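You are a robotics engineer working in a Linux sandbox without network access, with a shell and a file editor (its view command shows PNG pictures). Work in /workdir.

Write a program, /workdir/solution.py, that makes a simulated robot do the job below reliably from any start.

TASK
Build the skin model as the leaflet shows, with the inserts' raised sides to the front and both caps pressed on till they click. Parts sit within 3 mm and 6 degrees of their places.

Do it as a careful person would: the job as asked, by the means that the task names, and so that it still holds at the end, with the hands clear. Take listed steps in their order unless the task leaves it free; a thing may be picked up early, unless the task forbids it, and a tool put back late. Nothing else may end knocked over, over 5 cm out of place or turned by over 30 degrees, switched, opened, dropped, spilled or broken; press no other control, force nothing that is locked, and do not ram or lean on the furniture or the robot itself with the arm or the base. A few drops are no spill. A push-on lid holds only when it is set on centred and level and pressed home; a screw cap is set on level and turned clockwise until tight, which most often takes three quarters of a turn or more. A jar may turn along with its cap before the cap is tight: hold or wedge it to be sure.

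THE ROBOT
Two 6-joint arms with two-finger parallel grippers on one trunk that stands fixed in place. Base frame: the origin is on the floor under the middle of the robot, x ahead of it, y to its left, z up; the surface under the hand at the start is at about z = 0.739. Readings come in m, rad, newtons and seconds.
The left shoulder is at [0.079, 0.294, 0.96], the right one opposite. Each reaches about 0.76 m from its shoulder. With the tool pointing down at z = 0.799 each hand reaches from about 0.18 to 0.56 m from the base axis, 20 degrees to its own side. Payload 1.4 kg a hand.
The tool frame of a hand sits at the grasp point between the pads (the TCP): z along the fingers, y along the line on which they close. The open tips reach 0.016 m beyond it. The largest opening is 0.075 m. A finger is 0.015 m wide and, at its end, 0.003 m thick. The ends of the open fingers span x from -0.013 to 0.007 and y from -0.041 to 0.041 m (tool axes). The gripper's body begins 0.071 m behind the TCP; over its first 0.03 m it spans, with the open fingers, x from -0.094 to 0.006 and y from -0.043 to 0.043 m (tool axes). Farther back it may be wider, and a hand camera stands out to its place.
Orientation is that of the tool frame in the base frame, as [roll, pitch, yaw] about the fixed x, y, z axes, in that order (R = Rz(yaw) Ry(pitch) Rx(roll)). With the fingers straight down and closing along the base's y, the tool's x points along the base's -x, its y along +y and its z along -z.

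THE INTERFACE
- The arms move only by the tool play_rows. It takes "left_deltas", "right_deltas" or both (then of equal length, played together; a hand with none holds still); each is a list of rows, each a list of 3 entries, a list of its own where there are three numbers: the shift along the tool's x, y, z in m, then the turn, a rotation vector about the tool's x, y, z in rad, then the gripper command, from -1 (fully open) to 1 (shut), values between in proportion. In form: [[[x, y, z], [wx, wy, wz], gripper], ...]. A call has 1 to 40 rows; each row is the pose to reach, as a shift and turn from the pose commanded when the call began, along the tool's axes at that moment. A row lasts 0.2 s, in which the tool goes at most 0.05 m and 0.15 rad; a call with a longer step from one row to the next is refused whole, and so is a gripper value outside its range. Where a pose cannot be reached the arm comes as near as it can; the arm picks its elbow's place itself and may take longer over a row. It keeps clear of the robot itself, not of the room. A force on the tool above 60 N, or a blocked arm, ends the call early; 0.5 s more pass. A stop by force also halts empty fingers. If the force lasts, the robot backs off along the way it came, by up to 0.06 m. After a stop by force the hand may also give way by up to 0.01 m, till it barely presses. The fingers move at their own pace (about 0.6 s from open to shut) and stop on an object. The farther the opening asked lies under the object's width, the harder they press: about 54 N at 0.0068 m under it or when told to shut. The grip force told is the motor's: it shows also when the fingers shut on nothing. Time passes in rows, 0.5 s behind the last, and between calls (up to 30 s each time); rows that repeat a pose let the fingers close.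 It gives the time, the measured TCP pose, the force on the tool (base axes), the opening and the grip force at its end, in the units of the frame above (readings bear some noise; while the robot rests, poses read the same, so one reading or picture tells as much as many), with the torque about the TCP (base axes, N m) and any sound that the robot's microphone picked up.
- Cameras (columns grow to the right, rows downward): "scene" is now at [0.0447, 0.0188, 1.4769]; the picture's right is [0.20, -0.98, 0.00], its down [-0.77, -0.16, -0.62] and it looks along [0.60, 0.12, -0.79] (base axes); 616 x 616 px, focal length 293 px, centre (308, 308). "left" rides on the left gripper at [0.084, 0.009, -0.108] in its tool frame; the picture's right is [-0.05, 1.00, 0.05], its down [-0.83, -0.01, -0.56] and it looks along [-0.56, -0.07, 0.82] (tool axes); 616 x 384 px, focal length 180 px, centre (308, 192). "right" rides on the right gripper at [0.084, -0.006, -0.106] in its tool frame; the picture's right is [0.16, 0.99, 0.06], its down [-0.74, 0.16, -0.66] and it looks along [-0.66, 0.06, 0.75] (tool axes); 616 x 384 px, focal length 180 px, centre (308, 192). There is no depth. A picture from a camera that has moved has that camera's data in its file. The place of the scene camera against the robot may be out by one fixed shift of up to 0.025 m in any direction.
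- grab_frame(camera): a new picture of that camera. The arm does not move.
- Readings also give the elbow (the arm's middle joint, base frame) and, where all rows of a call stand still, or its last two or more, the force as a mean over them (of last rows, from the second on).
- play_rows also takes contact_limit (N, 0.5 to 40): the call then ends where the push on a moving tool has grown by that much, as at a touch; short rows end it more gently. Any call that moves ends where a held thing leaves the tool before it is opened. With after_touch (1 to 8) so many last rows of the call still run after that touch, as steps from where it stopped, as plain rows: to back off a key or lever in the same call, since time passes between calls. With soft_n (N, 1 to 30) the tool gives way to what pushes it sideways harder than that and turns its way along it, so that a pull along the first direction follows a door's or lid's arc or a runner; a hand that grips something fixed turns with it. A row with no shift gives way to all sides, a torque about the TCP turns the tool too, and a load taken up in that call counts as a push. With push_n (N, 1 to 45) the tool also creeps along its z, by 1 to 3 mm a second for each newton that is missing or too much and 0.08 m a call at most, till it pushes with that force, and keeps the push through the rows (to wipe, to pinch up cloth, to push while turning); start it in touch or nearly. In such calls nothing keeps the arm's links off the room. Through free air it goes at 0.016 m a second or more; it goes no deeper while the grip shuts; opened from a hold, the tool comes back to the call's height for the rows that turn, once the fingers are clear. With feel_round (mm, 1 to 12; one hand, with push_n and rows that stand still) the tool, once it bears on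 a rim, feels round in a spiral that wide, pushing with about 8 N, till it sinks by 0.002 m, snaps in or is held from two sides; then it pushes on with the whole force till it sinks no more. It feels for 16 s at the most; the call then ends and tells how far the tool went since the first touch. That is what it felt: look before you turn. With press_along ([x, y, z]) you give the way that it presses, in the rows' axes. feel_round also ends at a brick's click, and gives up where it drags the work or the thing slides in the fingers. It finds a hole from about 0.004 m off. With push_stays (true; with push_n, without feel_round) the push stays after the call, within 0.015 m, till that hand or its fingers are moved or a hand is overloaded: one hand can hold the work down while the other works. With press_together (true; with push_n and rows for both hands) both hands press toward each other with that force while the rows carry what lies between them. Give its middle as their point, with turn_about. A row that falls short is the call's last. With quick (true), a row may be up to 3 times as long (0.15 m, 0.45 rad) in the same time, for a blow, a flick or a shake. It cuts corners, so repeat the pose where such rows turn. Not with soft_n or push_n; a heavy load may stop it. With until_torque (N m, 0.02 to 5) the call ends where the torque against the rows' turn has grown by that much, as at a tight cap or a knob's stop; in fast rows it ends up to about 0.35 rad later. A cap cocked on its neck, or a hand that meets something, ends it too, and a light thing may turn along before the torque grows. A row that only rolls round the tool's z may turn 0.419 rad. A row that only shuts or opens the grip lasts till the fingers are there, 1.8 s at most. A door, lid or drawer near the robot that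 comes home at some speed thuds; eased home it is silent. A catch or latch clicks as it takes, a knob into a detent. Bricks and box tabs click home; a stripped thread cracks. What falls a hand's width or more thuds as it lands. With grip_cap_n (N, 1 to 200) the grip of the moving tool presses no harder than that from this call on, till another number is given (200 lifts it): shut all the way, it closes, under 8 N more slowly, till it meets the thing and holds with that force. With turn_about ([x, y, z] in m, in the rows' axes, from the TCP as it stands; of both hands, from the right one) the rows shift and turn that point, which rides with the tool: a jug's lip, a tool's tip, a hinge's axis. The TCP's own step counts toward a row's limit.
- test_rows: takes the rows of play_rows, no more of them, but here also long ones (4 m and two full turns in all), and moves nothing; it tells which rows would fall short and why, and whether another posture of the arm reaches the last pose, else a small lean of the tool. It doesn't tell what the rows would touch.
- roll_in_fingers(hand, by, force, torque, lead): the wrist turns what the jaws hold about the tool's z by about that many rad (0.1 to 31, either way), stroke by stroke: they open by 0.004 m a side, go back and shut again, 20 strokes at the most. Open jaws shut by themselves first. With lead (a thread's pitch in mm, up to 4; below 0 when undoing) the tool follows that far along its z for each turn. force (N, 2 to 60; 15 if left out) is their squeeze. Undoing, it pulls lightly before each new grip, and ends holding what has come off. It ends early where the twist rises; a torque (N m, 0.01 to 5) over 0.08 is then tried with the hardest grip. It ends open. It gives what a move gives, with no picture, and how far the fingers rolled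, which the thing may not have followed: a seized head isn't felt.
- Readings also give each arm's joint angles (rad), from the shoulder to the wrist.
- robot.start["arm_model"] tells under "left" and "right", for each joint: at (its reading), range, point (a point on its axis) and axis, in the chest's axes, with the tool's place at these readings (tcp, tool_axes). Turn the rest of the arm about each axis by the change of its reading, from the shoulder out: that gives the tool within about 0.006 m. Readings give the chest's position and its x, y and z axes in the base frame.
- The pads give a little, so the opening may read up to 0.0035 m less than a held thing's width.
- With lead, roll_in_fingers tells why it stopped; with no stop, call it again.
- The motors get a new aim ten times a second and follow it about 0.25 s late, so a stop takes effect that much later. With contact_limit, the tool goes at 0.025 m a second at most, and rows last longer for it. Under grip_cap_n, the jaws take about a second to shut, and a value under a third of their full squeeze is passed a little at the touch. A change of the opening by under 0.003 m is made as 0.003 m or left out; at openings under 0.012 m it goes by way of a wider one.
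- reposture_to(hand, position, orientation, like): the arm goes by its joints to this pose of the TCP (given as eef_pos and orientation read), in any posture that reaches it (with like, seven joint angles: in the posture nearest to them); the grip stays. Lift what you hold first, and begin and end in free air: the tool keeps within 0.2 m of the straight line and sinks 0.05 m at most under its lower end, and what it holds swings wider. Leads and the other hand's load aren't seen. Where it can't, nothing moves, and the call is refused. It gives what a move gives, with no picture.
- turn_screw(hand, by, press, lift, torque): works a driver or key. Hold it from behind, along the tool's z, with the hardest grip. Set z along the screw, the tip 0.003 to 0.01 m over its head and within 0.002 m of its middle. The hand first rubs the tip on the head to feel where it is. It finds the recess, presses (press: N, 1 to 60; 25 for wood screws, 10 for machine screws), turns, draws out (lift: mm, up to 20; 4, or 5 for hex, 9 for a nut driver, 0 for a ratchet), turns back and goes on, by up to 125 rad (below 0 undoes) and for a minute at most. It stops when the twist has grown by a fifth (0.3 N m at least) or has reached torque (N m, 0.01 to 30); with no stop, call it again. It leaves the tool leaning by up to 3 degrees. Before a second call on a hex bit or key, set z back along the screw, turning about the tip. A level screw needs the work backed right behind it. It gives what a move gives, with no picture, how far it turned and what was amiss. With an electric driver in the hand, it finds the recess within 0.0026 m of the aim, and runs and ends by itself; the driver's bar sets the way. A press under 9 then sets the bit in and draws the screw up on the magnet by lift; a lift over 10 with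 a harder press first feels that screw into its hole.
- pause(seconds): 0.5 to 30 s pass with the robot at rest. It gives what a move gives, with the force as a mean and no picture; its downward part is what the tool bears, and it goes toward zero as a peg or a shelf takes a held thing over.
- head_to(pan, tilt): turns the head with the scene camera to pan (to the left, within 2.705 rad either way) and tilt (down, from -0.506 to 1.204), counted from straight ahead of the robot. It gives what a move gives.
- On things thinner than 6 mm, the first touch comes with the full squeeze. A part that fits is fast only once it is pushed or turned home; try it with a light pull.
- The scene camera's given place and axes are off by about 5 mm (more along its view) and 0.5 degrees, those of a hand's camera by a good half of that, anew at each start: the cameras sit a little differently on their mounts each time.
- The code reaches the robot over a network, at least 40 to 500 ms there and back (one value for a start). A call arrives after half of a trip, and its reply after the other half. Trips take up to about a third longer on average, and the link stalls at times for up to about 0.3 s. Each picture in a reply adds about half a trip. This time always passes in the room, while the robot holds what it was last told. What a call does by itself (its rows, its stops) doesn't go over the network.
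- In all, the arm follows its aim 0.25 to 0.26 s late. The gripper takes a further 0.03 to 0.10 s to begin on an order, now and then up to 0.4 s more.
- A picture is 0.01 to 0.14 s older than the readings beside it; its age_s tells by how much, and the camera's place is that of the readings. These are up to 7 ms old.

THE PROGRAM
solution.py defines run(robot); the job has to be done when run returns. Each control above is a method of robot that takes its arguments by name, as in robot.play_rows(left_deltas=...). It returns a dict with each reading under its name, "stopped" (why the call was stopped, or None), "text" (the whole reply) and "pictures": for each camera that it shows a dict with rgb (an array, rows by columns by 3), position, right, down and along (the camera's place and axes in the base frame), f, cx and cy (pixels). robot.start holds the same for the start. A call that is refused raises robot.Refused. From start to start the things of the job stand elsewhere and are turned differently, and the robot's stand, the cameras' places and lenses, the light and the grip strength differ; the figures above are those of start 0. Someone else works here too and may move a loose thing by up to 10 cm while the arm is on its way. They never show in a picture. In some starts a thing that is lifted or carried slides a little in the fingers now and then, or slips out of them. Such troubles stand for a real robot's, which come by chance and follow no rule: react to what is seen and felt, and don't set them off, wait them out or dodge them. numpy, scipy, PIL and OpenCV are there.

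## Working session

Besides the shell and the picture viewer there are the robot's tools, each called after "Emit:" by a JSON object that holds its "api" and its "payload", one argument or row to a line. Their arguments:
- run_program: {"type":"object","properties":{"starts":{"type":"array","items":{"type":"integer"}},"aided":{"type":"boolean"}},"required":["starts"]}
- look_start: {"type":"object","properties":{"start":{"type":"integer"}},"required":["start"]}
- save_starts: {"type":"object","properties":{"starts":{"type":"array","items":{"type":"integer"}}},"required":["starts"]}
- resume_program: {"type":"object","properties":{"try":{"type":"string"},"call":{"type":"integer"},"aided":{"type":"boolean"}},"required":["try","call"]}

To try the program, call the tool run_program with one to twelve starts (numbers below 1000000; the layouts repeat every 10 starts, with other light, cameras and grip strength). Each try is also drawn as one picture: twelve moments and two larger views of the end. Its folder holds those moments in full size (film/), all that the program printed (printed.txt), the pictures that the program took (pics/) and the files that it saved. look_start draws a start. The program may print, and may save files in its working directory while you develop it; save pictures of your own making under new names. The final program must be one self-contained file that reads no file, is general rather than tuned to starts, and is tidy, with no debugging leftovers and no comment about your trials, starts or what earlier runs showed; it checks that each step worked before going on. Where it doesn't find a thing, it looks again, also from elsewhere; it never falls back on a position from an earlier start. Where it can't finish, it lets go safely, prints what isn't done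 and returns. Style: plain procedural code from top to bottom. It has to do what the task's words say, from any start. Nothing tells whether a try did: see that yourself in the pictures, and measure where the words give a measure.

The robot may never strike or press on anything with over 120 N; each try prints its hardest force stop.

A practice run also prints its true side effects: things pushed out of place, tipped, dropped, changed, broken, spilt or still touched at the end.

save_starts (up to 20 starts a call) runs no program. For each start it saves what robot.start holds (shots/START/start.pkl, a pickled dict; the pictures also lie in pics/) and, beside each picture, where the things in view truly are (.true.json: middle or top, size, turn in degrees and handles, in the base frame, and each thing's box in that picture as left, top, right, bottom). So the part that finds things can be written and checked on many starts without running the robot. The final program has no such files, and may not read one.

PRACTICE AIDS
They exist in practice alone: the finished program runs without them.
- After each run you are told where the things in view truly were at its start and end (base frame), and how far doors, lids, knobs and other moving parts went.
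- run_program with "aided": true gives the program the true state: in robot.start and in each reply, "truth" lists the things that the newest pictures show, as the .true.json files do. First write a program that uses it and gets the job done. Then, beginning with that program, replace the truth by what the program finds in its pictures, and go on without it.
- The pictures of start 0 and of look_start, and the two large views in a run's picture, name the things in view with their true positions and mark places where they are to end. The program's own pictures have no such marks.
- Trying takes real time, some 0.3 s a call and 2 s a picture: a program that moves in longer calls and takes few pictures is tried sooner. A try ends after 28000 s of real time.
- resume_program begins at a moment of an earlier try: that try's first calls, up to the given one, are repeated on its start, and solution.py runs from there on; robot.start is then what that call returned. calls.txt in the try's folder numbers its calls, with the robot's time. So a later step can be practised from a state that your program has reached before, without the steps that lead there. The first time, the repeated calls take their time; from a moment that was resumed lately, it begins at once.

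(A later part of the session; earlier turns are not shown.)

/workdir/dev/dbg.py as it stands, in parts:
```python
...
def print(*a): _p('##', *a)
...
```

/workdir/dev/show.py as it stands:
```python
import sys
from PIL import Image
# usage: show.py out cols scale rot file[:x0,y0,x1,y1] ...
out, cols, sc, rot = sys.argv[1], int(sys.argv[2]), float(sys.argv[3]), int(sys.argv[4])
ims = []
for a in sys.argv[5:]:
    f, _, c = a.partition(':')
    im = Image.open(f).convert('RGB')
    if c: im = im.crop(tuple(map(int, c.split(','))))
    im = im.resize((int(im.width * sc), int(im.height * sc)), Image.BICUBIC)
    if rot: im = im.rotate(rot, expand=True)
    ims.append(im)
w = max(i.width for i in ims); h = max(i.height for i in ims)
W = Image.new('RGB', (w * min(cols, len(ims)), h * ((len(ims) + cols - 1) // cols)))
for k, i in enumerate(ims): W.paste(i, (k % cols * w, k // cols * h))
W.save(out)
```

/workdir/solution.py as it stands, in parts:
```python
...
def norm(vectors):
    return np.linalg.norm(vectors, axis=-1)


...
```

Emit:
{"api": "run_program", "payload": {
  "starts": [2110,3111,4112,5113,6114,7115,8116,9117,10118,11119]
}}

```text
start 2110: the program ran to its end; ended at 837 s after 365 calls; force stops 0; side effects: none; picture: runs/032_start2110/film.png
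truly, at the start (base frame, m): skin model stand middle [0.517, 0.113, 0.803], turned -83.0 degrees; muscle layer middle [0.471, 0.369, 0.752], turned -90.0 degrees; fat layer middle [0.555, 0.368, 0.757], turned -92.0 degrees; dermis layer middle [0.64, 0.367, 0.763], turned -90.0 degrees; epidermis layer middle [0.625, -0.178, 0.75], turned -91.0 degrees; hair follicle insert middle [0.54, -0.104, 0.782], turned -86.0 degrees; oil gland insert middle [0.461, -0.254, 0.761], turned -93.0 degrees; sweat gland insert middle [0.461, -0.154, 0.761], turned -93.0 degrees; hair follicle insert middle [0.541, -0.253, 0.782], turned -91.0 degrees; nerve ending insert middle [0.461, -0.205, 0.761], turned -92.0 degrees; mole cap middle [0.54, -0.154, 0.751], turned -90.0 degrees; pimple cap middle [0.541, -0.204, 0.751], turned -90.0 degrees; blue plug middle [0.42, -0.415, 0.745], turned 82.0 degrees; blue plug middle [0.421, -0.389, 0.745], turned 83.0 degrees; yellow plug middle [0.445, -0.432, 0.745], turned -71.0 degrees; yellow plug middle [0.447, -0.373, 0.745], turned 84.0 degrees
truly, at the end (base frame, m): skin model stand middle [0.338, 0.018, 0.803], turned -90.0 degrees; muscle layer middle [0.338, 0.018, 0.767], turned -90.0 degrees; fat layer middle [0.338, 0.018, 0.79], turned -90.0 degrees; dermis layer middle [0.338, 0.018, 0.825], turned -90.0 degrees; epidermis layer middle [0.338, 0.018, 0.852], turned -90.0 degrees; hair follicle insert middle [0.323, -0.011, 0.848], turned -90.0 degrees; oil gland insert middle [0.322, 0.047, 0.827], turned -90.0 degrees; sweat gland insert middle [0.322, 0.018, 0.827], turned -89.0 degrees; hair follicle insert middle [0.322, 0.076, 0.848], turned -90.0 degrees; nerve ending insert middle [0.323, -0.04, 0.827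], turned -89.0 degrees; mole cap middle [0.349, 0.061, 0.867], turned -56.0 degrees; pimple cap middle [0.35, -0.025, 0.867], turned -60.0 degrees; blue plug middle [0.42, -0.415, 0.745], turned 82.0 degrees; blue plug middle [0.421, -0.389, 0.745], turned 83.0 degrees; yellow plug middle [0.445, -0.432, 0.745], turned -71.0 degrees; red plug middle [0.469, -0.448, 0.745], turned -79.0 degrees
The skin model is built.

start 3111: the program ran to its end; ended at 786 s after 334 calls; force stops 0; side effects: none; picture: runs/032_start3111/film.png
truly, at the start (base frame, m): skin model stand middle [0.557, 0.004, 0.81], turned -101.0 degrees; muscle layer middle [0.49, 0.319, 0.759], turned -86.0 degrees; fat layer middle [0.573, 0.323, 0.765], turned -88.0 degrees; dermis layer middle [0.656, 0.327, 0.771], turned -87.0 degrees; epidermis layer middle [0.633, -0.25, 0.757], turned -92.0 degrees; hair follicle insert middle [0.55, -0.17, 0.79], turned -87.0 degrees; oil gland insert middle [0.471, -0.329, 0.769], turned -94.0 degrees; sweat gland insert middle [0.472, -0.222, 0.769], turned -93.0 degrees; hair follicle insert middle [0.549, -0.329, 0.79], turned -91.0 degrees; nerve ending insert middle [0.471, -0.276, 0.769], turned -92.0 degrees; mole cap middle [0.55, -0.223, 0.758], turned -90.0 degrees; pimple cap middle [0.549, -0.276, 0.758], turned -90.0 degrees; blue plug middle [0.428, -0.503, 0.753], turned 82.0 degrees; blue plug middle [0.429, -0.477, 0.753], turned 84.0 degrees; yellow plug middle [0.453, -0.519, 0.753], turned -71.0 degrees; yellow plug middle [0.454, -0.461, 0.753], turned 84.0 degrees
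truly, at the end (base frame, m): skin model stand middle [0.339, 0.019, 0.81], turned -90.0 degrees; muscle layer middle [0.339, 0.019, 0.774], turned -90.0 degrees; fat layer middle [0.34, 0.019, 0.797], turned -90.0 degrees; dermis layer middle [0.339, 0.019, 0.831], turned -91.0 degrees; epidermis layer middle [0.339, 0.019, 0.858], turned -90.0 degrees; hair follicle insert middle [0.323, -0.009, 0.854], turned -90.0 degrees; oil gland insert middle [0.324, 0.048, 0.833], turned -91.0 degrees; sweat gland insert middle [0.324, 0.019, 0.833], turned -91.0 degrees; hair follicle insert middle [0.324, 0.076, 0.854], turned -91.0 degrees; nerve ending insert middle [0.323, -0.038, 0.833], turned -90.0 degrees; mole cap middle [0.351, 0.061, 0.872], turned -45.0 degrees; pimple cap middle [0.35, -0.024, 0.872], turned -43.0 degrees; blue plug middle [0.428, -0.503, 0.753], turned 82.0 degrees; blue plug middle [0.429, -0.477, 0.753], turned 84.0 degrees; yellow plug middle [0.453, -0.519, 0.753], turned -71.0 degrees; yellow plug middle [0.454, -0.461, 0.753], turned 84.0 degrees
truly, parts that move: ring light dimmer dial turns from 0 (shut) to 180 (open) degrees: 180 at the start, 180 to 180 on the way, 180 at the end
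The skin model is built.

start 4112: the program ran to its end; ended at 724 s after 320 calls; force stops 0; side effects: none; picture: runs/032_start4112/film.png
truly, at the start (base frame, m): skin model stand middle [0.472, 0.072, 0.798], turned -103.0 degrees; muscle layer middle [0.465, 0.352, 0.748], turned -82.0 degrees; fat layer middle [0.548, 0.361, 0.753], turned -84.0 degrees; dermis layer middle [0.631, 0.371, 0.759], turned -83.0 degrees; epidermis layer middle [0.592, -0.225, 0.746], turned -97.0 degrees; hair follicle insert middle [0.516, -0.142, 0.778], turned -92.0 degrees; oil gland insert middle [0.423, -0.283, 0.757], turned -99.0 degrees; sweat gland insert middle [0.433, -0.183, 0.757], turned -99.0 degrees; hair follicle insert middle [0.501, -0.291, 0.778], turned -97.0 degrees; nerve ending insert middle [0.428, -0.233, 0.757], turned -98.0 degrees; mole cap middle [0.511, -0.191, 0.747], turned -96.0 degrees; pimple cap middle [0.506, -0.241, 0.747], turned -96.0 degrees; blue plug middle [0.392, -0.446, 0.742], turned 82.0 degrees; blue plug middle [0.393, -0.42, 0.742], turned 83.0 degrees; yellow plug middle [0.416, -0.464, 0.742], turned -73.0 degrees; yellow plug middle [0.419, -0.406, 0.742], turned 84.0 degrees
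truly, at the end (base frame, m): skin model stand middle [0.351, 0.054, 0.798], turned -90.0 degrees; muscle layer middle [0.351, 0.054, 0.763], turned -90.0 degrees; fat layer middle [0.352, 0.055, 0.785], turned -90.0 degrees; dermis layer middle [0.35, 0.055, 0.82], turned -91.0 degrees; epidermis layer middle [0.35, 0.055, 0.846], turned -91.0 degrees; hair follicle insert middle [0.336, 0.113, 0.842], turned -91.0 degrees; oil gland insert middle [0.335, 0.084, 0.821], turned -91.0 degrees; sweat gland insert middle [0.335, 0.056, 0.821], turned -91.0 degrees; hair follicle insert middle [0.335, 0.028, 0.842], turned -91.0 degrees; nerve ending insert middle [0.334, -0.002, 0.821], turned -91.0 degrees; mole cap middle [0.363, 0.097, 0.861], turned -54.0 degrees; pimple cap middle [0.362, 0.012, 0.861], turned -59.0 degrees; blue plug middle [0.392, -0.446, 0.742], turned 82.0 degrees; blue plug middle [0.393, -0.42, 0.742], turned 83.0 degrees; yellow plug middle [0.416, -0.464, 0.742], turned -73.0 degrees; red plug middle [0.44, -0.481, 0.742], turned -87.0 degrees
The skin model is built.

start 5113: the program ran to its end; ended at 769 s after 375 calls; force stops 0; side effects: none; picture: runs/032_start5113/film.png
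truly, at the start (base frame, m): skin model stand middle [0.486, 0.006, 0.805], turned -101.0 degrees; muscle layer middle [0.5, 0.316, 0.753], turned -81.0 degrees; fat layer middle [0.582, 0.328, 0.759], turned -83.0 degrees; dermis layer middle [0.663, 0.34, 0.765], turned -81.0 degrees; epidermis layer middle [0.617, -0.264, 0.751], turned -94.0 degrees; hair follicle insert middle [0.537, -0.187, 0.784], turned -89.0 degrees; oil gland insert middle [0.455, -0.334, 0.762], turned -95.0 degrees; sweat gland insert middle [0.458, -0.233, 0.762], turned -95.0 degrees; hair follicle insert middle [0.532, -0.336, 0.784], turned -93.0 degrees; nerve ending insert middle [0.456, -0.284, 0.762], turned -94.0 degrees; mole cap middle [0.536, -0.236, 0.752], turned -92.0 degrees; pimple cap middle [0.534, -0.287, 0.752], turned -92.0 degrees; blue plug middle [0.405, -0.489, 0.747], turned 80.0 degrees; blue plug middle [0.406, -0.463, 0.747], turned 81.0 degrees; yellow plug middle [0.429, -0.507, 0.747], turned -72.0 degrees; yellow plug middle [0.432, -0.449, 0.747], turned 82.0 degrees
truly, at the end (base frame, m): skin model stand middle [0.332, 0.011, 0.805], turned -91.0 degrees; muscle layer middle [0.332, 0.011, 0.769], turned -91.0 degrees; fat layer middle [0.332, 0.011, 0.792], turned -91.0 degrees; dermis layer middle [0.331, 0.012, 0.828], turned -91.0 degrees; epidermis layer middle [0.331, 0.011, 0.855], turned -90.0 degrees; hair follicle insert middle [0.316, -0.017, 0.851], turned -90.0 degrees; oil gland insert middle [0.316, 0.041, 0.829], turned -91.0 degrees; sweat gland insert middle [0.316, 0.012, 0.829], turned -90.0 degrees; hair follicle insert middle [0.316, 0.071, 0.851], turned -92.0 degrees; nerve ending insert middle [0.315, -0.046, 0.829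], turned -91.0 degrees; mole cap middle [0.344, 0.055, 0.87], turned -52.0 degrees; pimple cap middle [0.343, -0.033, 0.87], turned -51.0 degrees; blue plug middle [0.405, -0.489, 0.747], turned 80.0 degrees; blue plug middle [0.406, -0.463, 0.747], turned 81.0 degrees; yellow plug middle [0.429, -0.507, 0.747], turned -72.0 degrees; yellow plug middle [0.432, -0.449, 0.747], turned 82.0 degrees
truly, parts that move: ring light dimmer dial turns from 0 (shut) to 180 (open) degrees: 0 at the start, 0 to 0 on the way, 0 at the end
Trying again: the right arm did not get where it was sent.
The skin model is built.

start 6114: the program ran to its end; ended at 648 s after 315 calls; force stops 0; side effects: none; picture: runs/032_start6114/film.png
truly, at the start (base frame, m): skin model stand middle [0.414, 0.107, 0.811], turned -65.0 degrees; muscle layer middle [0.388, 0.42, 0.759], turned -93.0 degrees; fat layer middle [0.471, 0.414, 0.765], turned -95.0 degrees; dermis layer middle [0.554, 0.409, 0.771], turned -93.0 degrees; epidermis layer middle [0.604, -0.148, 0.757], turned -78.0 degrees; hair follicle insert middle [0.506, -0.093, 0.79], turned -73.0 degrees; oil gland insert middle [0.465, -0.26, 0.769], turned -80.0 degrees; sweat gland insert middle [0.441, -0.161, 0.769], turned -80.0 degrees; hair follicle insert middle [0.541, -0.242, 0.79], turned -78.0 degrees; nerve ending insert middle [0.453, -0.211, 0.769], turned -79.0 degrees; mole cap middle [0.517, -0.143, 0.758], turned -77.0 degrees; pimple cap middle [0.529, -0.193, 0.758], turned -77.0 degrees; blue plug middle [0.446, -0.425, 0.753], turned 88.0 degrees; blue plug middle [0.443, -0.399, 0.753], turned 57.0 degrees; yellow plug middle [0.473, -0.438, 0.753], turned -55.0 degrees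; yellow plug middle [0.466, -0.38, 0.753], turned 90.0 degrees
truly, at the end (base frame, m): skin model stand middle [0.346, 0.068, 0.811], turned -91.0 degrees; muscle layer middle [0.346, 0.068, 0.775], turned -91.0 degrees; fat layer middle [0.346, 0.068, 0.798], turned -91.0 degrees; dermis layer middle [0.345, 0.069, 0.833], turned -91.0 degrees; epidermis layer middle [0.346, 0.069, 0.86], turned -91.0 degrees; hair follicle insert middle [0.33, 0.128, 0.856], turned -91.0 degrees; oil gland insert middle [0.33, 0.099, 0.835], turned -92.0 degrees; sweat gland insert middle [0.33, 0.07, 0.835], turned -90.0 degrees; hair follicle insert middle [0.329, 0.04, 0.856], turned -91.0 degrees; nerve ending insert middle [0.329, 0.012, 0.835], turned -91.0 degrees; mole cap middle [0.358, 0.112, 0.876], turned -40.0 degrees; pimple cap middle [0.357, 0.025, 0.876], turned -40.0 degrees; blue plug middle [0.446, -0.425, 0.753], turned 88.0 degrees; blue plug middle [0.443, -0.399, 0.753], turned 57.0 degrees; yellow plug middle [0.473, -0.438, 0.753], turned -55.0 degrees; layer tray middle [0.471, 0.414, 0.752], turned -94.0 degrees
The skin model is built.

start 7115: the program ran to its end; ended at 913 s after 396 calls; force stops 0; side effects: none; picture: runs/032_start7115/film.png
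truly, at the start (base frame, m): skin model stand middle [0.482, 0.072, 0.813], turned -114.0 degrees; muscle layer middle [0.493, 0.387, 0.761], turned -99.0 degrees; fat layer middle [0.572, 0.372, 0.767], turned -101.0 degrees; dermis layer middle [0.651, 0.358, 0.773], turned -100.0 degrees; epidermis layer middle [0.581, -0.212, 0.759], turned -100.0 degrees; hair follicle insert middle [0.514, -0.122, 0.793], turned -95.0 degrees; oil gland insert middle [0.415, -0.266, 0.771], turned -102.0 degrees; sweat gland insert middle [0.432, -0.162, 0.771], turned -102.0 degrees; hair follicle insert middle [0.49, -0.278, 0.793], turned -100.0 degrees; nerve ending insert middle [0.423, -0.215, 0.771], turned -101.0 degrees; mole cap middle [0.506, -0.173, 0.76], turned -99.0 degrees; pimple cap middle [0.498, -0.226, 0.76], turned -99.0 degrees; blue plug middle [0.366, -0.426, 0.755], turned 77.0 degrees; blue plug middle [0.369, -0.4, 0.755], turned 79.0 degrees; yellow plug middle [0.389, -0.445, 0.755], turned -73.0 degrees; red plug middle [0.412, -0.464, 0.755], turned -88.0 degrees
truly, at the end (base frame, m): skin model stand middle [0.316, 0.022, 0.813], turned -90.0 degrees; muscle layer middle [0.315, 0.022, 0.777], turned -90.0 degrees; fat layer middle [0.316, 0.023, 0.8], turned -91.0 degrees; dermis layer middle [0.315, 0.023, 0.836], turned -90.0 degrees; epidermis layer middle [0.315, 0.023, 0.863], turned -90.0 degrees; hair follicle insert middle [0.3, 0.082, 0.859], turned -90.0 degrees; oil gland insert middle [0.3, 0.052, 0.837], turned -90.0 degrees; sweat gland insert middle [0.3, 0.023, 0.837], turned -91.0 degrees; hair follicle insert middle [0.299, -0.006, 0.859], turned -90.0 degrees; nerve ending insert middle [0.299, -0.036, 0.837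], turned -90.0 degrees; mole cap middle [0.328, 0.066, 0.878], turned -59.0 degrees; pimple cap middle [0.328, -0.022, 0.878], turned -62.0 degrees; blue plug middle [0.366, -0.426, 0.755], turned 77.0 degrees; yellow plug middle [0.389, -0.445, 0.755], turned -73.0 degrees; blue plug middle [0.369, -0.4, 0.755], turned 79.0 degrees; red plug middle [0.412, -0.464, 0.755], turned -88.0 degrees
The skin model is built.

start 8116: the program ran to its end; ended at 714 s after 344 calls; force stops 0; side effects: none; picture: runs/032_start8116/film.png
truly, at the start (base frame, m): skin model stand middle [0.468, 0.135, 0.803], turned -82.0 degrees; muscle layer middle [0.425, 0.409, 0.754], turned -80.0 degrees; fat layer middle [0.506, 0.422, 0.759], turned -82.0 degrees; dermis layer middle [0.587, 0.436, 0.765], turned -80.0 degrees; epidermis layer middle [0.619, -0.151, 0.752], turned -88.0 degrees; hair follicle insert middle [0.531, -0.077, 0.783], turned -83.0 degrees; oil gland insert middle [0.464, -0.24, 0.763], turned -90.0 degrees; sweat gland insert middle [0.457, -0.134, 0.763], turned -89.0 degrees; hair follicle insert middle [0.542, -0.235, 0.783], turned -87.0 degrees; nerve ending insert middle [0.461, -0.188, 0.763], turned -88.0 degrees; mole cap middle [0.535, -0.129, 0.753], turned -86.0 degrees; pimple cap middle [0.538, -0.183, 0.753], turned -86.0 degrees; blue plug middle [0.457, -0.401, 0.748], turned 89.0 degrees; blue plug middle [0.454, -0.375, 0.748], turned 91.0 degrees; yellow plug middle [0.483, -0.415, 0.748], turned -65.0 degrees; yellow plug middle [0.478, -0.357, 0.748], turned 92.0 degrees
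truly, at the end (base frame, m): skin model stand middle [0.329, 0.017, 0.803], turned -91.0 degrees; muscle layer middle [0.329, 0.017, 0.768], turned -91.0 degrees; fat layer middle [0.329, 0.017, 0.791], turned -91.0 degrees; dermis layer middle [0.328, 0.017, 0.824], turned -91.0 degrees; epidermis layer middle [0.329, 0.018, 0.85], turned -91.0 degrees; hair follicle insert middle [0.314, 0.073, 0.846], turned -91.0 degrees; oil gland insert middle [0.314, 0.045, 0.826], turned -91.0 degrees; sweat gland insert middle [0.313, 0.017, 0.826], turned -93.0 degrees; hair follicle insert middle [0.313, -0.011, 0.846], turned -92.0 degrees; nerve ending insert middle [0.313, -0.038, 0.826], turned -93.0 degrees; mole cap middle [0.341, 0.059, 0.865], turned -54.0 degrees; pimple cap middle [0.339, -0.025, 0.865], turned -52.0 degrees; blue plug middle [0.457, -0.401, 0.748], turned 89.0 degrees; blue plug middle [0.454, -0.375, 0.748], turned 91.0 degrees; layer tray middle [0.506, 0.422, 0.747], turned -81.0 degrees; yellow plug middle [0.483, -0.415, 0.748], turned -65.0 degrees
The skin model is built.

start 9117: the program ran to its end; ended at 725 s after 357 calls; force stops 0; side effects: none; picture: runs/032_start9117/film.png
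truly, at the start (base frame, m): skin model stand middle [0.478, 0.12, 0.799], turned -117.0 degrees; muscle layer middle [0.437, 0.399, 0.747], turned -93.0 degrees; fat layer middle [0.518, 0.393, 0.753], turned -95.0 degrees; dermis layer middle [0.599, 0.388, 0.759], turned -93.0 degrees; epidermis layer middle [0.577, -0.178, 0.745], turned -93.0 degrees; hair follicle insert middle [0.498, -0.1, 0.778], turned -88.0 degrees; oil gland insert middle [0.417, -0.249, 0.757], turned -95.0 degrees; sweat gland insert middle [0.42, -0.148, 0.757], turned -95.0 degrees; hair follicle insert middle [0.494, -0.251, 0.778], turned -93.0 degrees; nerve ending insert middle [0.419, -0.199, 0.757], turned -94.0 degrees; mole cap middle [0.497, -0.15, 0.746], turned -92.0 degrees; pimple cap middle [0.495, -0.201, 0.746], turned -92.0 degrees; blue plug middle [0.375, -0.406, 0.741], turned -77.0 degrees; blue plug middle [0.376, -0.38, 0.741], turned -82.0 degrees; yellow plug middle [0.4, -0.423, 0.741], turned -69.0 degrees; yellow plug middle [0.402, -0.365, 0.741], turned 66.0 degrees
truly, at the end (base frame, m): skin model stand middle [0.348, 0.079, 0.799], turned -89.0 degrees; muscle layer middle [0.349, 0.079, 0.763], turned -89.0 degrees; fat layer middle [0.349, 0.079, 0.786], turned -89.0 degrees; dermis layer middle [0.348, 0.079, 0.821], turned -89.0 degrees; epidermis layer middle [0.347, 0.079, 0.848], turned -89.0 degrees; hair follicle insert middle [0.334, 0.05, 0.844], turned -89.0 degrees; oil gland insert middle [0.333, 0.109, 0.823], turned -89.0 degrees; sweat gland insert middle [0.333, 0.08, 0.823], turned -89.0 degrees; hair follicle insert middle [0.332, 0.137, 0.844], turned -87.0 degrees; nerve ending insert middle [0.333, 0.022, 0.823],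 turned -89.0 degrees; mole cap middle [0.359, 0.122, 0.863], turned -52.0 degrees; pimple cap middle [0.36, 0.035, 0.863], turned -56.0 degrees; blue plug middle [0.375, -0.406, 0.741], turned -77.0 degrees; yellow plug middle [0.4, -0.423, 0.741], turned -69.0 degrees; blue plug middle [0.376, -0.38, 0.741], turned -82.0 degrees; red plug middle [0.425, -0.44, 0.741], turned -86.0 degrees
The skin model is built.

start 10118: the program ran to its end; ended at 761 s after 363 calls; force stops 0; side effects: none; picture: runs/032_start10118/film.png
truly, at the start (base frame, m): skin model stand middle [0.514, 0.04, 0.799], turned -88.0 degrees; muscle layer middle [0.512, 0.312, 0.749], turned -93.0 degrees; fat layer middle [0.593, 0.306, 0.755], turned -95.0 degrees; dermis layer middle [0.675, 0.301, 0.76], turned -93.0 degrees; epidermis layer middle [0.666, -0.272, 0.747], turned -94.0 degrees; hair follicle insert middle [0.588, -0.193, 0.779], turned -89.0 degrees; oil gland insert middle [0.504, -0.338, 0.758], turned -96.0 degrees; sweat gland insert middle [0.509, -0.239, 0.758], turned -96.0 degrees; hair follicle insert middle [0.581, -0.342, 0.779], turned -94.0 degrees; nerve ending insert middle [0.506, -0.289, 0.758], turned -95.0 degrees; mole cap middle [0.586, -0.243, 0.748], turned -93.0 degrees; pimple cap middle [0.583, -0.293, 0.748], turned -93.0 degrees; insert tray middle [0.584, -0.268, 0.743], turned -93.0 degrees; yellow plug middle [0.495, -0.473, 0.743], turned 83.0 degrees; red plug middle [0.52, -0.458, 0.743], turned -76.0 degrees; blue plug middle [0.469, -0.489, 0.743], turned 82.0 degrees
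truly, at the end (base frame, m): skin model stand middle [0.336, 0.02, 0.799], turned -91.0 degrees; muscle layer middle [0.337, 0.021, 0.764], turned -91.0 degrees; fat layer middle [0.337, 0.021, 0.786], turned -90.0 degrees; dermis layer middle [0.336, 0.021, 0.82], turned -91.0 degrees; epidermis layer middle [0.336, 0.02, 0.846], turned -91.0 degrees; hair follicle insert middle [0.321, -0.007, 0.842], turned -90.0 degrees; oil gland insert middle [0.322, 0.049, 0.822], turned -91.0 degrees; sweat gland insert middle [0.321, 0.021, 0.822], turned -91.0 degrees; hair follicle insert middle [0.322, 0.076, 0.842], turned -91.0 degrees; nerve ending insert middle [0.321, -0.035, 0.822], turned -90.0 degrees; mole cap middle [0.348, 0.062, 0.861], turned -67.0 degrees; pimple cap middle [0.347, -0.022, 0.861], turned -45.0 degrees; blue plug middle [0.469, -0.515, 0.743], turned 81.0 degrees; blue plug middle [0.469, -0.489, 0.743], turned 82.0 degrees; yellow plug middle [0.494, -0.532, 0.743], turned -65.0 degrees; yellow plug middle [0.495, -0.473, 0.743], turned 83.0 degrees
truly, parts that move: ring light dimmer dial turns from 0 (shut) to 180 (open) degrees: 180 at the start, 180 to 180 on the way, 180 at the end
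The skin model is built.

start 11119: the program ran to its end; ended at 794 s after 366 calls; force stops 0; side effects: none; picture: runs/032_start11119/film.png
truly, at the start (base frame, m): skin model stand middle [0.479, 0.059, 0.793], turned -62.0 degrees; muscle layer middle [0.483, 0.336, 0.743], turned -84.0 degrees; fat layer middle [0.565, 0.343, 0.749], turned -86.0 degrees; dermis layer middle [0.647, 0.35, 0.755], turned -85.0 degrees; epidermis layer middle [0.642, -0.181, 0.742], turned -85.0 degrees; hair follicle insert middle [0.552, -0.113, 0.773], turned -80.0 degrees; oil gland insert middle [0.492, -0.275, 0.752], turned -87.0 degrees; sweat gland insert middle [0.481, -0.173, 0.752], turned -87.0 degrees; hair follicle insert middle [0.569, -0.266, 0.773], turned -85.0 degrees; nerve ending insert middle [0.487, -0.224, 0.752], turned -86.0 degrees; mole cap middle [0.558, -0.164, 0.742], turned -84.0 degrees; pimple cap middle [0.563, -0.216, 0.742], turned -84.0 degrees; blue plug middle [0.478, -0.437, 0.737], turned 86.0 degrees; blue plug middle [0.476, -0.411, 0.737], turned 87.0 degrees; yellow plug middle [0.504, -0.451, 0.737], turned -61.0 degrees; yellow plug middle [0.5, -0.393, 0.737], turned 88.0 degrees
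truly, at the end (base frame, m): skin model stand middle [0.353, 0.012, 0.793], turned -92.0 degrees; muscle layer middle [0.353, 0.012, 0.758], turned -92.0 degrees; fat layer middle [0.353, 0.013, 0.78], turned -92.0 degrees; dermis layer middle [0.352, 0.013, 0.814], turned -92.0 degrees; epidermis layer middle [0.353, 0.013, 0.84], turned -92.0 degrees; hair follicle insert middle [0.34, 0.07, 0.836], turned -91.0 degrees; oil gland insert middle [0.338, 0.042, 0.816], turned -93.0 degrees; sweat gland insert middle [0.338, 0.014, 0.816], turned -93.0 degrees; hair follicle insert middle [0.337, -0.014, 0.836], turned -90.0 degrees; nerve ending insert middle [0.336, -0.042, 0.816], turned -93.0 degrees; mole cap middle [0.365, 0.054, 0.855], turned -48.0 degrees; pimple cap middle [0.362, -0.03, 0.855], turned -48.0 degrees; blue plug middle [0.478, -0.437, 0.737], turned 86.0 degrees; blue plug middle [0.476, -0.411, 0.737], turned 87.0 degrees; yellow plug middle [0.504, -0.451, 0.737], turned -61.0 degrees; yellow plug middle [0.5, -0.393, 0.737], turned 88.0 degrees
The skin model is built.
```

```bash
cd /workdir; md5sum solution.py; ls runs/032_start5113; grep -n -B4 -A3 reposture runs/032_start5113/calls.txt; cat runs/032_start5113/printed.txt; ./py dev/show.py t/b.png 5 2 0 $(for d in runs/032_start*; do echo $(ls $d/film/11_*):170,190,300,290; done); ./py - <<'EOF'
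import numpy as np
# stand, muscle, fat, dermis, epidermis, left hair, oil, sweat, right hair, nerve, mole, pimple: x y z yaw (mm)
D = {2110: "338 18 803 90,338 18 767 90,338 18 790 90,338 18 825 90,338 18 852 90,322 76 848 90,322 47 827 90,322 18 827 89,323 -11 848 90,323 -40 827 89,349 61 867 0,350 -25 867 0",
3111: "339 19 810 90,339 19 774 90,340 19 797 90,339 19 831 91,339 19 858 90,324 76 854 91,324 48 833 91,324 19 833 91,323 -9 854 90,323 -38 833 90,351 61 872 0,350 -24 872 0",
4112: "351 54 798 90,351 54 763 90,352 55 785 90,350 55 820 91,350 55 846 91,336 113 842 91,335 84 821 91,335 56 821 91,335 28 842 91,334 -2 821 91,363 97 861 0,362 12 861 0",
5113: "332 11 805 91,332 11 769 91,332 11 792 91,331 12 828 91,331 11 855 90,316 71 851 92,316 41 829 91,316 12 829 90,316 -17 851 90,315 -46 829 91,344 55 870 0,343 -33 870 0",
6114: "346 68 811 91,346 68 775 91,346 68 798 91,345 69 833 91,346 69 860 91,330 128 856 91,330 99 835 92,330 70 835 90,329 40 856 91,329 12 835 91,358 112 876 0,357 25 876 0",
7115: "316 22 813 90,315 22 777 90,316 23 800 91,315 23 836 90,315 23 863 90,300 82 859 90,300 52 837 90,300 23 837 91,299 -6 859 90,299 -36 837 90,328 66 878 0,328 -22 878 0",
8116: "329 17 803 91,329 17 768 91,329 17 791 91,328 17 824 91,329 18 850 91,314 73 846 91,314 45 826 91,313 17 826 93,313 -11 846 92,313 -38 826 93,341 59 865 0,339 -25 865 0",
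9117: "348 79 799 89,349 79 763 89,349 79 786 89,348 79 821 89,347 79 848 89,332 137 844 87,333 109 823 89,333 80 823 89,334 50 844 89,333 22 823 89,359 122 863 0,360 35 863 0",
10118: "336 20 799 91,337 21 764 91,337 21 786 90,336 21 820 91,336 20 846 91,322 76 842 91,322 49 822 91,321 21 822 91,321 -7 842 90,321 -35 822 90,348 62 861 0,347 -22 861 0",
11119: "353 12 793 92,353 12 758 92,353 13 780 92,352 13 814 92,353 13 840 92,340 70 836 91,338 42 816 93,338 14 816 93,337 -14 836 90,336 -42 816 93,365 54 855 0,362 -30 855 0"}
N = np.array([(0,0,28.8),(0,0,52.8),(0,0,88.8),(0,0,116.8),(-60,-15.8,112.8),(-30,-15.8,90.8),(0,-15.8,90.8),(30,-15.8,112.8),(60,-15.8,90.8),(-45,12,131.8),(45,12,131.8)]) - (0,0,66)
for k, s in D.items():
    A = np.array([list(map(float, p.split())) for p in s.split(',')]); a = -np.radians(A[0,3]); R = np.array([[np.cos(a),-np.sin(a),0],[np.sin(a),np.cos(a),0],[0,0,1]])
    L = (A[1:,:3]-A[0,:3]) @ R; sc = (L*N).sum()/(N*N).sum()
    print(k, 'scale %.3f worst %.1f mm, %d deg' % (sc, np.linalg.norm(L-sc*N,axis=1).max(), abs(A[1:10,3]-A[0,3]).max()))
EOF
```

```text
6fd71da67570d953ba911a2b72159f3b  solution.py
calls.txt
film
film.png
pics
printed.txt
solution.py
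22-22 59.4 s play_rows
23-23 60.8 s play_rows
24-24 63.5 s play_rows
25-25 64.9 s play_rows
26:26 65.8 s reposture_to
27-27 69.4 s play_rows
28-28 69.5 s grab_frame
29-29 76.2 s play_rows
Trying again: the right arm did not get where it was sent.
The skin model is built.
2110 scale 0.967 worst 0.9 mm, 1 deg
3111 scale 0.946 worst 1.2 mm, 1 deg
4112 scale 0.952 worst 2.8 mm, 1 deg
5113 scale 0.981 worst 1.7 mm, 1 deg
6114 scale 0.975 worst 2.3 mm, 1 deg
7115 scale 0.984 worst 2.1 mm, 1 deg
8116 scale 0.933 worst 1.4 mm, 2 deg
9117 scale 0.966 worst 1.5 mm, 2 deg
10118 scale 0.931 worst 1.6 mm, 1 deg
11119 scale 0.934 worst 1.9 mm, 2 deg
```

View /workdir/t/b.png

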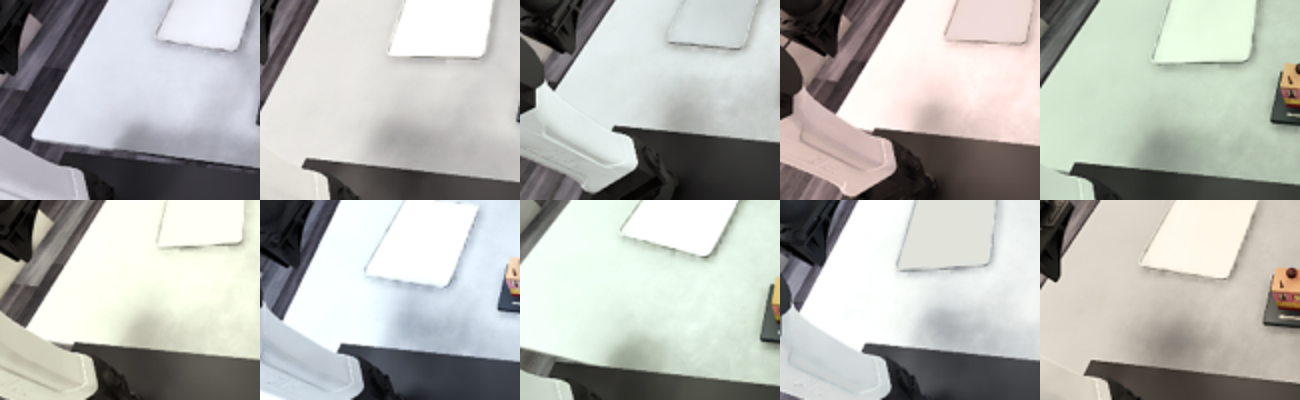

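```bash
cd /workdir && ./py dev/show.py t/c.png 5 2.5 0 $(for d in runs/032_start*; do echo $(ls $d/film/11_*):270,195,390,280; done); cat > solution.py <<'EOF'
def run(robot):
    print(robot.start.get('stopped'), [l for l in robot.start['text'].split('\n') if 'right' in l and 'joint' not in l or 'press' in l])
EOF
```

```text
(no output)
```

Emit:
{"api": "resume_program", "payload": {
  "try": "032_start5113",
  "call": 25
}}

```text
start 5113: the program ran to its end; ended at 65 s after 0 calls; force stops 0; side effects: the hand isn't clear of skin stand; picture: runs/033_start5113/film.png
truly, at the start (base frame, m): skin model stand middle [0.486, 0.006, 0.805], turned -101.0 degrees; muscle layer middle [0.5, 0.316, 0.753], turned -81.0 degrees; fat layer middle [0.582, 0.328, 0.759], turned -83.0 degrees; dermis layer middle [0.663, 0.34, 0.765], turned -81.0 degrees; epidermis layer middle [0.617, -0.264, 0.751], turned -94.0 degrees; hair follicle insert middle [0.537, -0.187, 0.784], turned -89.0 degrees; oil gland insert middle [0.455, -0.334, 0.762], turned -95.0 degrees; sweat gland insert middle [0.458, -0.233, 0.762], turned -95.0 degrees; hair follicle insert middle [0.532, -0.336, 0.784], turned -93.0 degrees; nerve ending insert middle [0.456, -0.284, 0.762], turned -94.0 degrees; mole cap middle [0.536, -0.236, 0.752], turned -92.0 degrees; pimple cap middle [0.534, -0.287, 0.752], turned -92.0 degrees; blue plug middle [0.405, -0.489, 0.747], turned 80.0 degrees; blue plug middle [0.406, -0.463, 0.747], turned 81.0 degrees; yellow plug middle [0.429, -0.507, 0.747], turned -72.0 degrees; yellow plug middle [0.432, -0.449, 0.747], turned 82.0 degrees
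truly, at the end (base frame, m): skin model stand middle [0.332, 0.011, 0.805], turned -91.0 degrees; muscle layer middle [0.5, 0.316, 0.753], turned -81.0 degrees; fat layer middle [0.582, 0.328, 0.759], turned -83.0 degrees; dermis layer middle [0.663, 0.34, 0.765], turned -81.0 degrees; epidermis layer middle [0.617, -0.264, 0.751], turned -94.0 degrees; hair follicle insert middle [0.537, -0.187, 0.784], turned -89.0 degrees; oil gland insert middle [0.455, -0.334, 0.762], turned -95.0 degrees; sweat gland insert middle [0.458, -0.233, 0.762], turned -95.0 degrees; hair follicle insert middle [0.532, -0.336, 0.784], turned -93.0 degrees; nerve ending insert middle [0.456, -0.284, 0.762], turned -94.0 degrees; mole cap middle [0.536, -0.236, 0.752], turned -92.0 degrees; pimple cap middle [0.534, -0.287, 0.752], turned -92.0 degrees; layer tray middle [0.582, 0.328, 0.746], turned -82.0 degrees; insert tray middle [0.535, -0.261, 0.746], turned -92.0 degrees; skin model leaflet middle [0.831, 0.003, 0.873], turned -93.0 degrees; ring light dimmer dial middle [0.985, 0.384, 0.92], turned to 0.0 degrees (shut 0.0, open 180.0)
truly, parts that move: ring light dimmer dial turns from 0 (shut) to 180 (open) degrees: 0 at the start, 0 to 0 on the way, 0 at the end
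None ['right_eef_pos: [0.3448, -0.0436, 0.8252]', 'right_orientation: [-3.084, 0.387, 3.101]', 'right_wrist_force: [0.2, -0.6, 0.2]', 'right_mean force: [-0.63, -0.83, 0.09]', 'right_ft_torque: [-0.01, -0.06, 0.0]', 'right_gripper_width: 0.0297', 'right_grasp_force: 0.1', 'right_elbow: [0.1589, -0.2001, 1.195]', "right hand out of reach, approached as far as the arm can: row 1 (row 1: the arm can't take that pose from this posture; short by 0.0 m and 0.07 rad)"]
```

```bash
cd /workdir && cp bak/solution_032.py solution.py && cmp solution.py runs/032_start5113/solution.py && md5sum solution.py
```

```text
6fd71da67570d953ba911a2b72159f3b  solution.py
```

View /workdir/t/c.png

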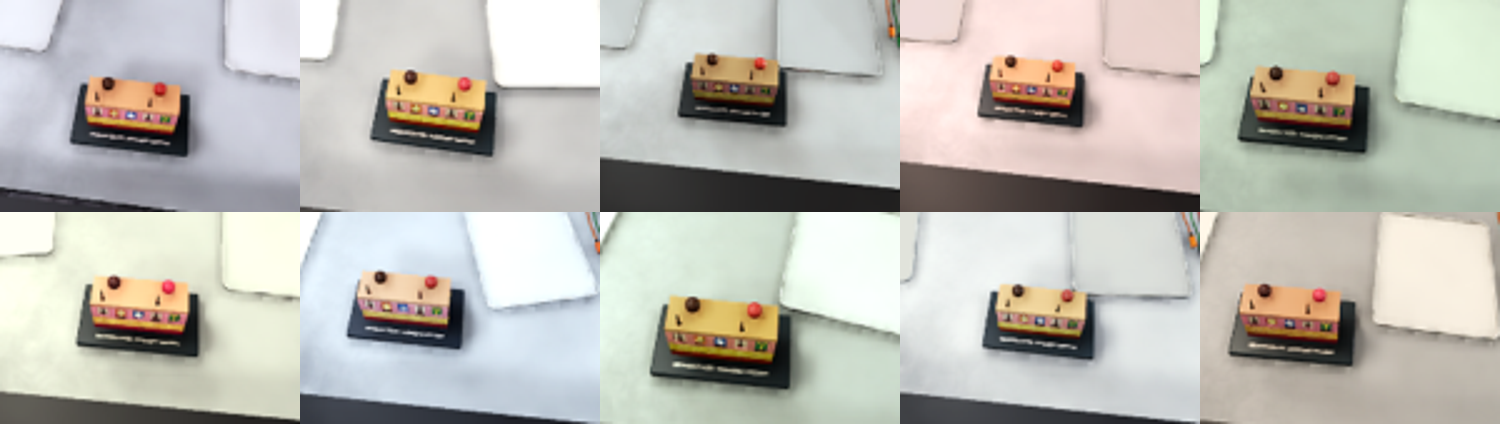

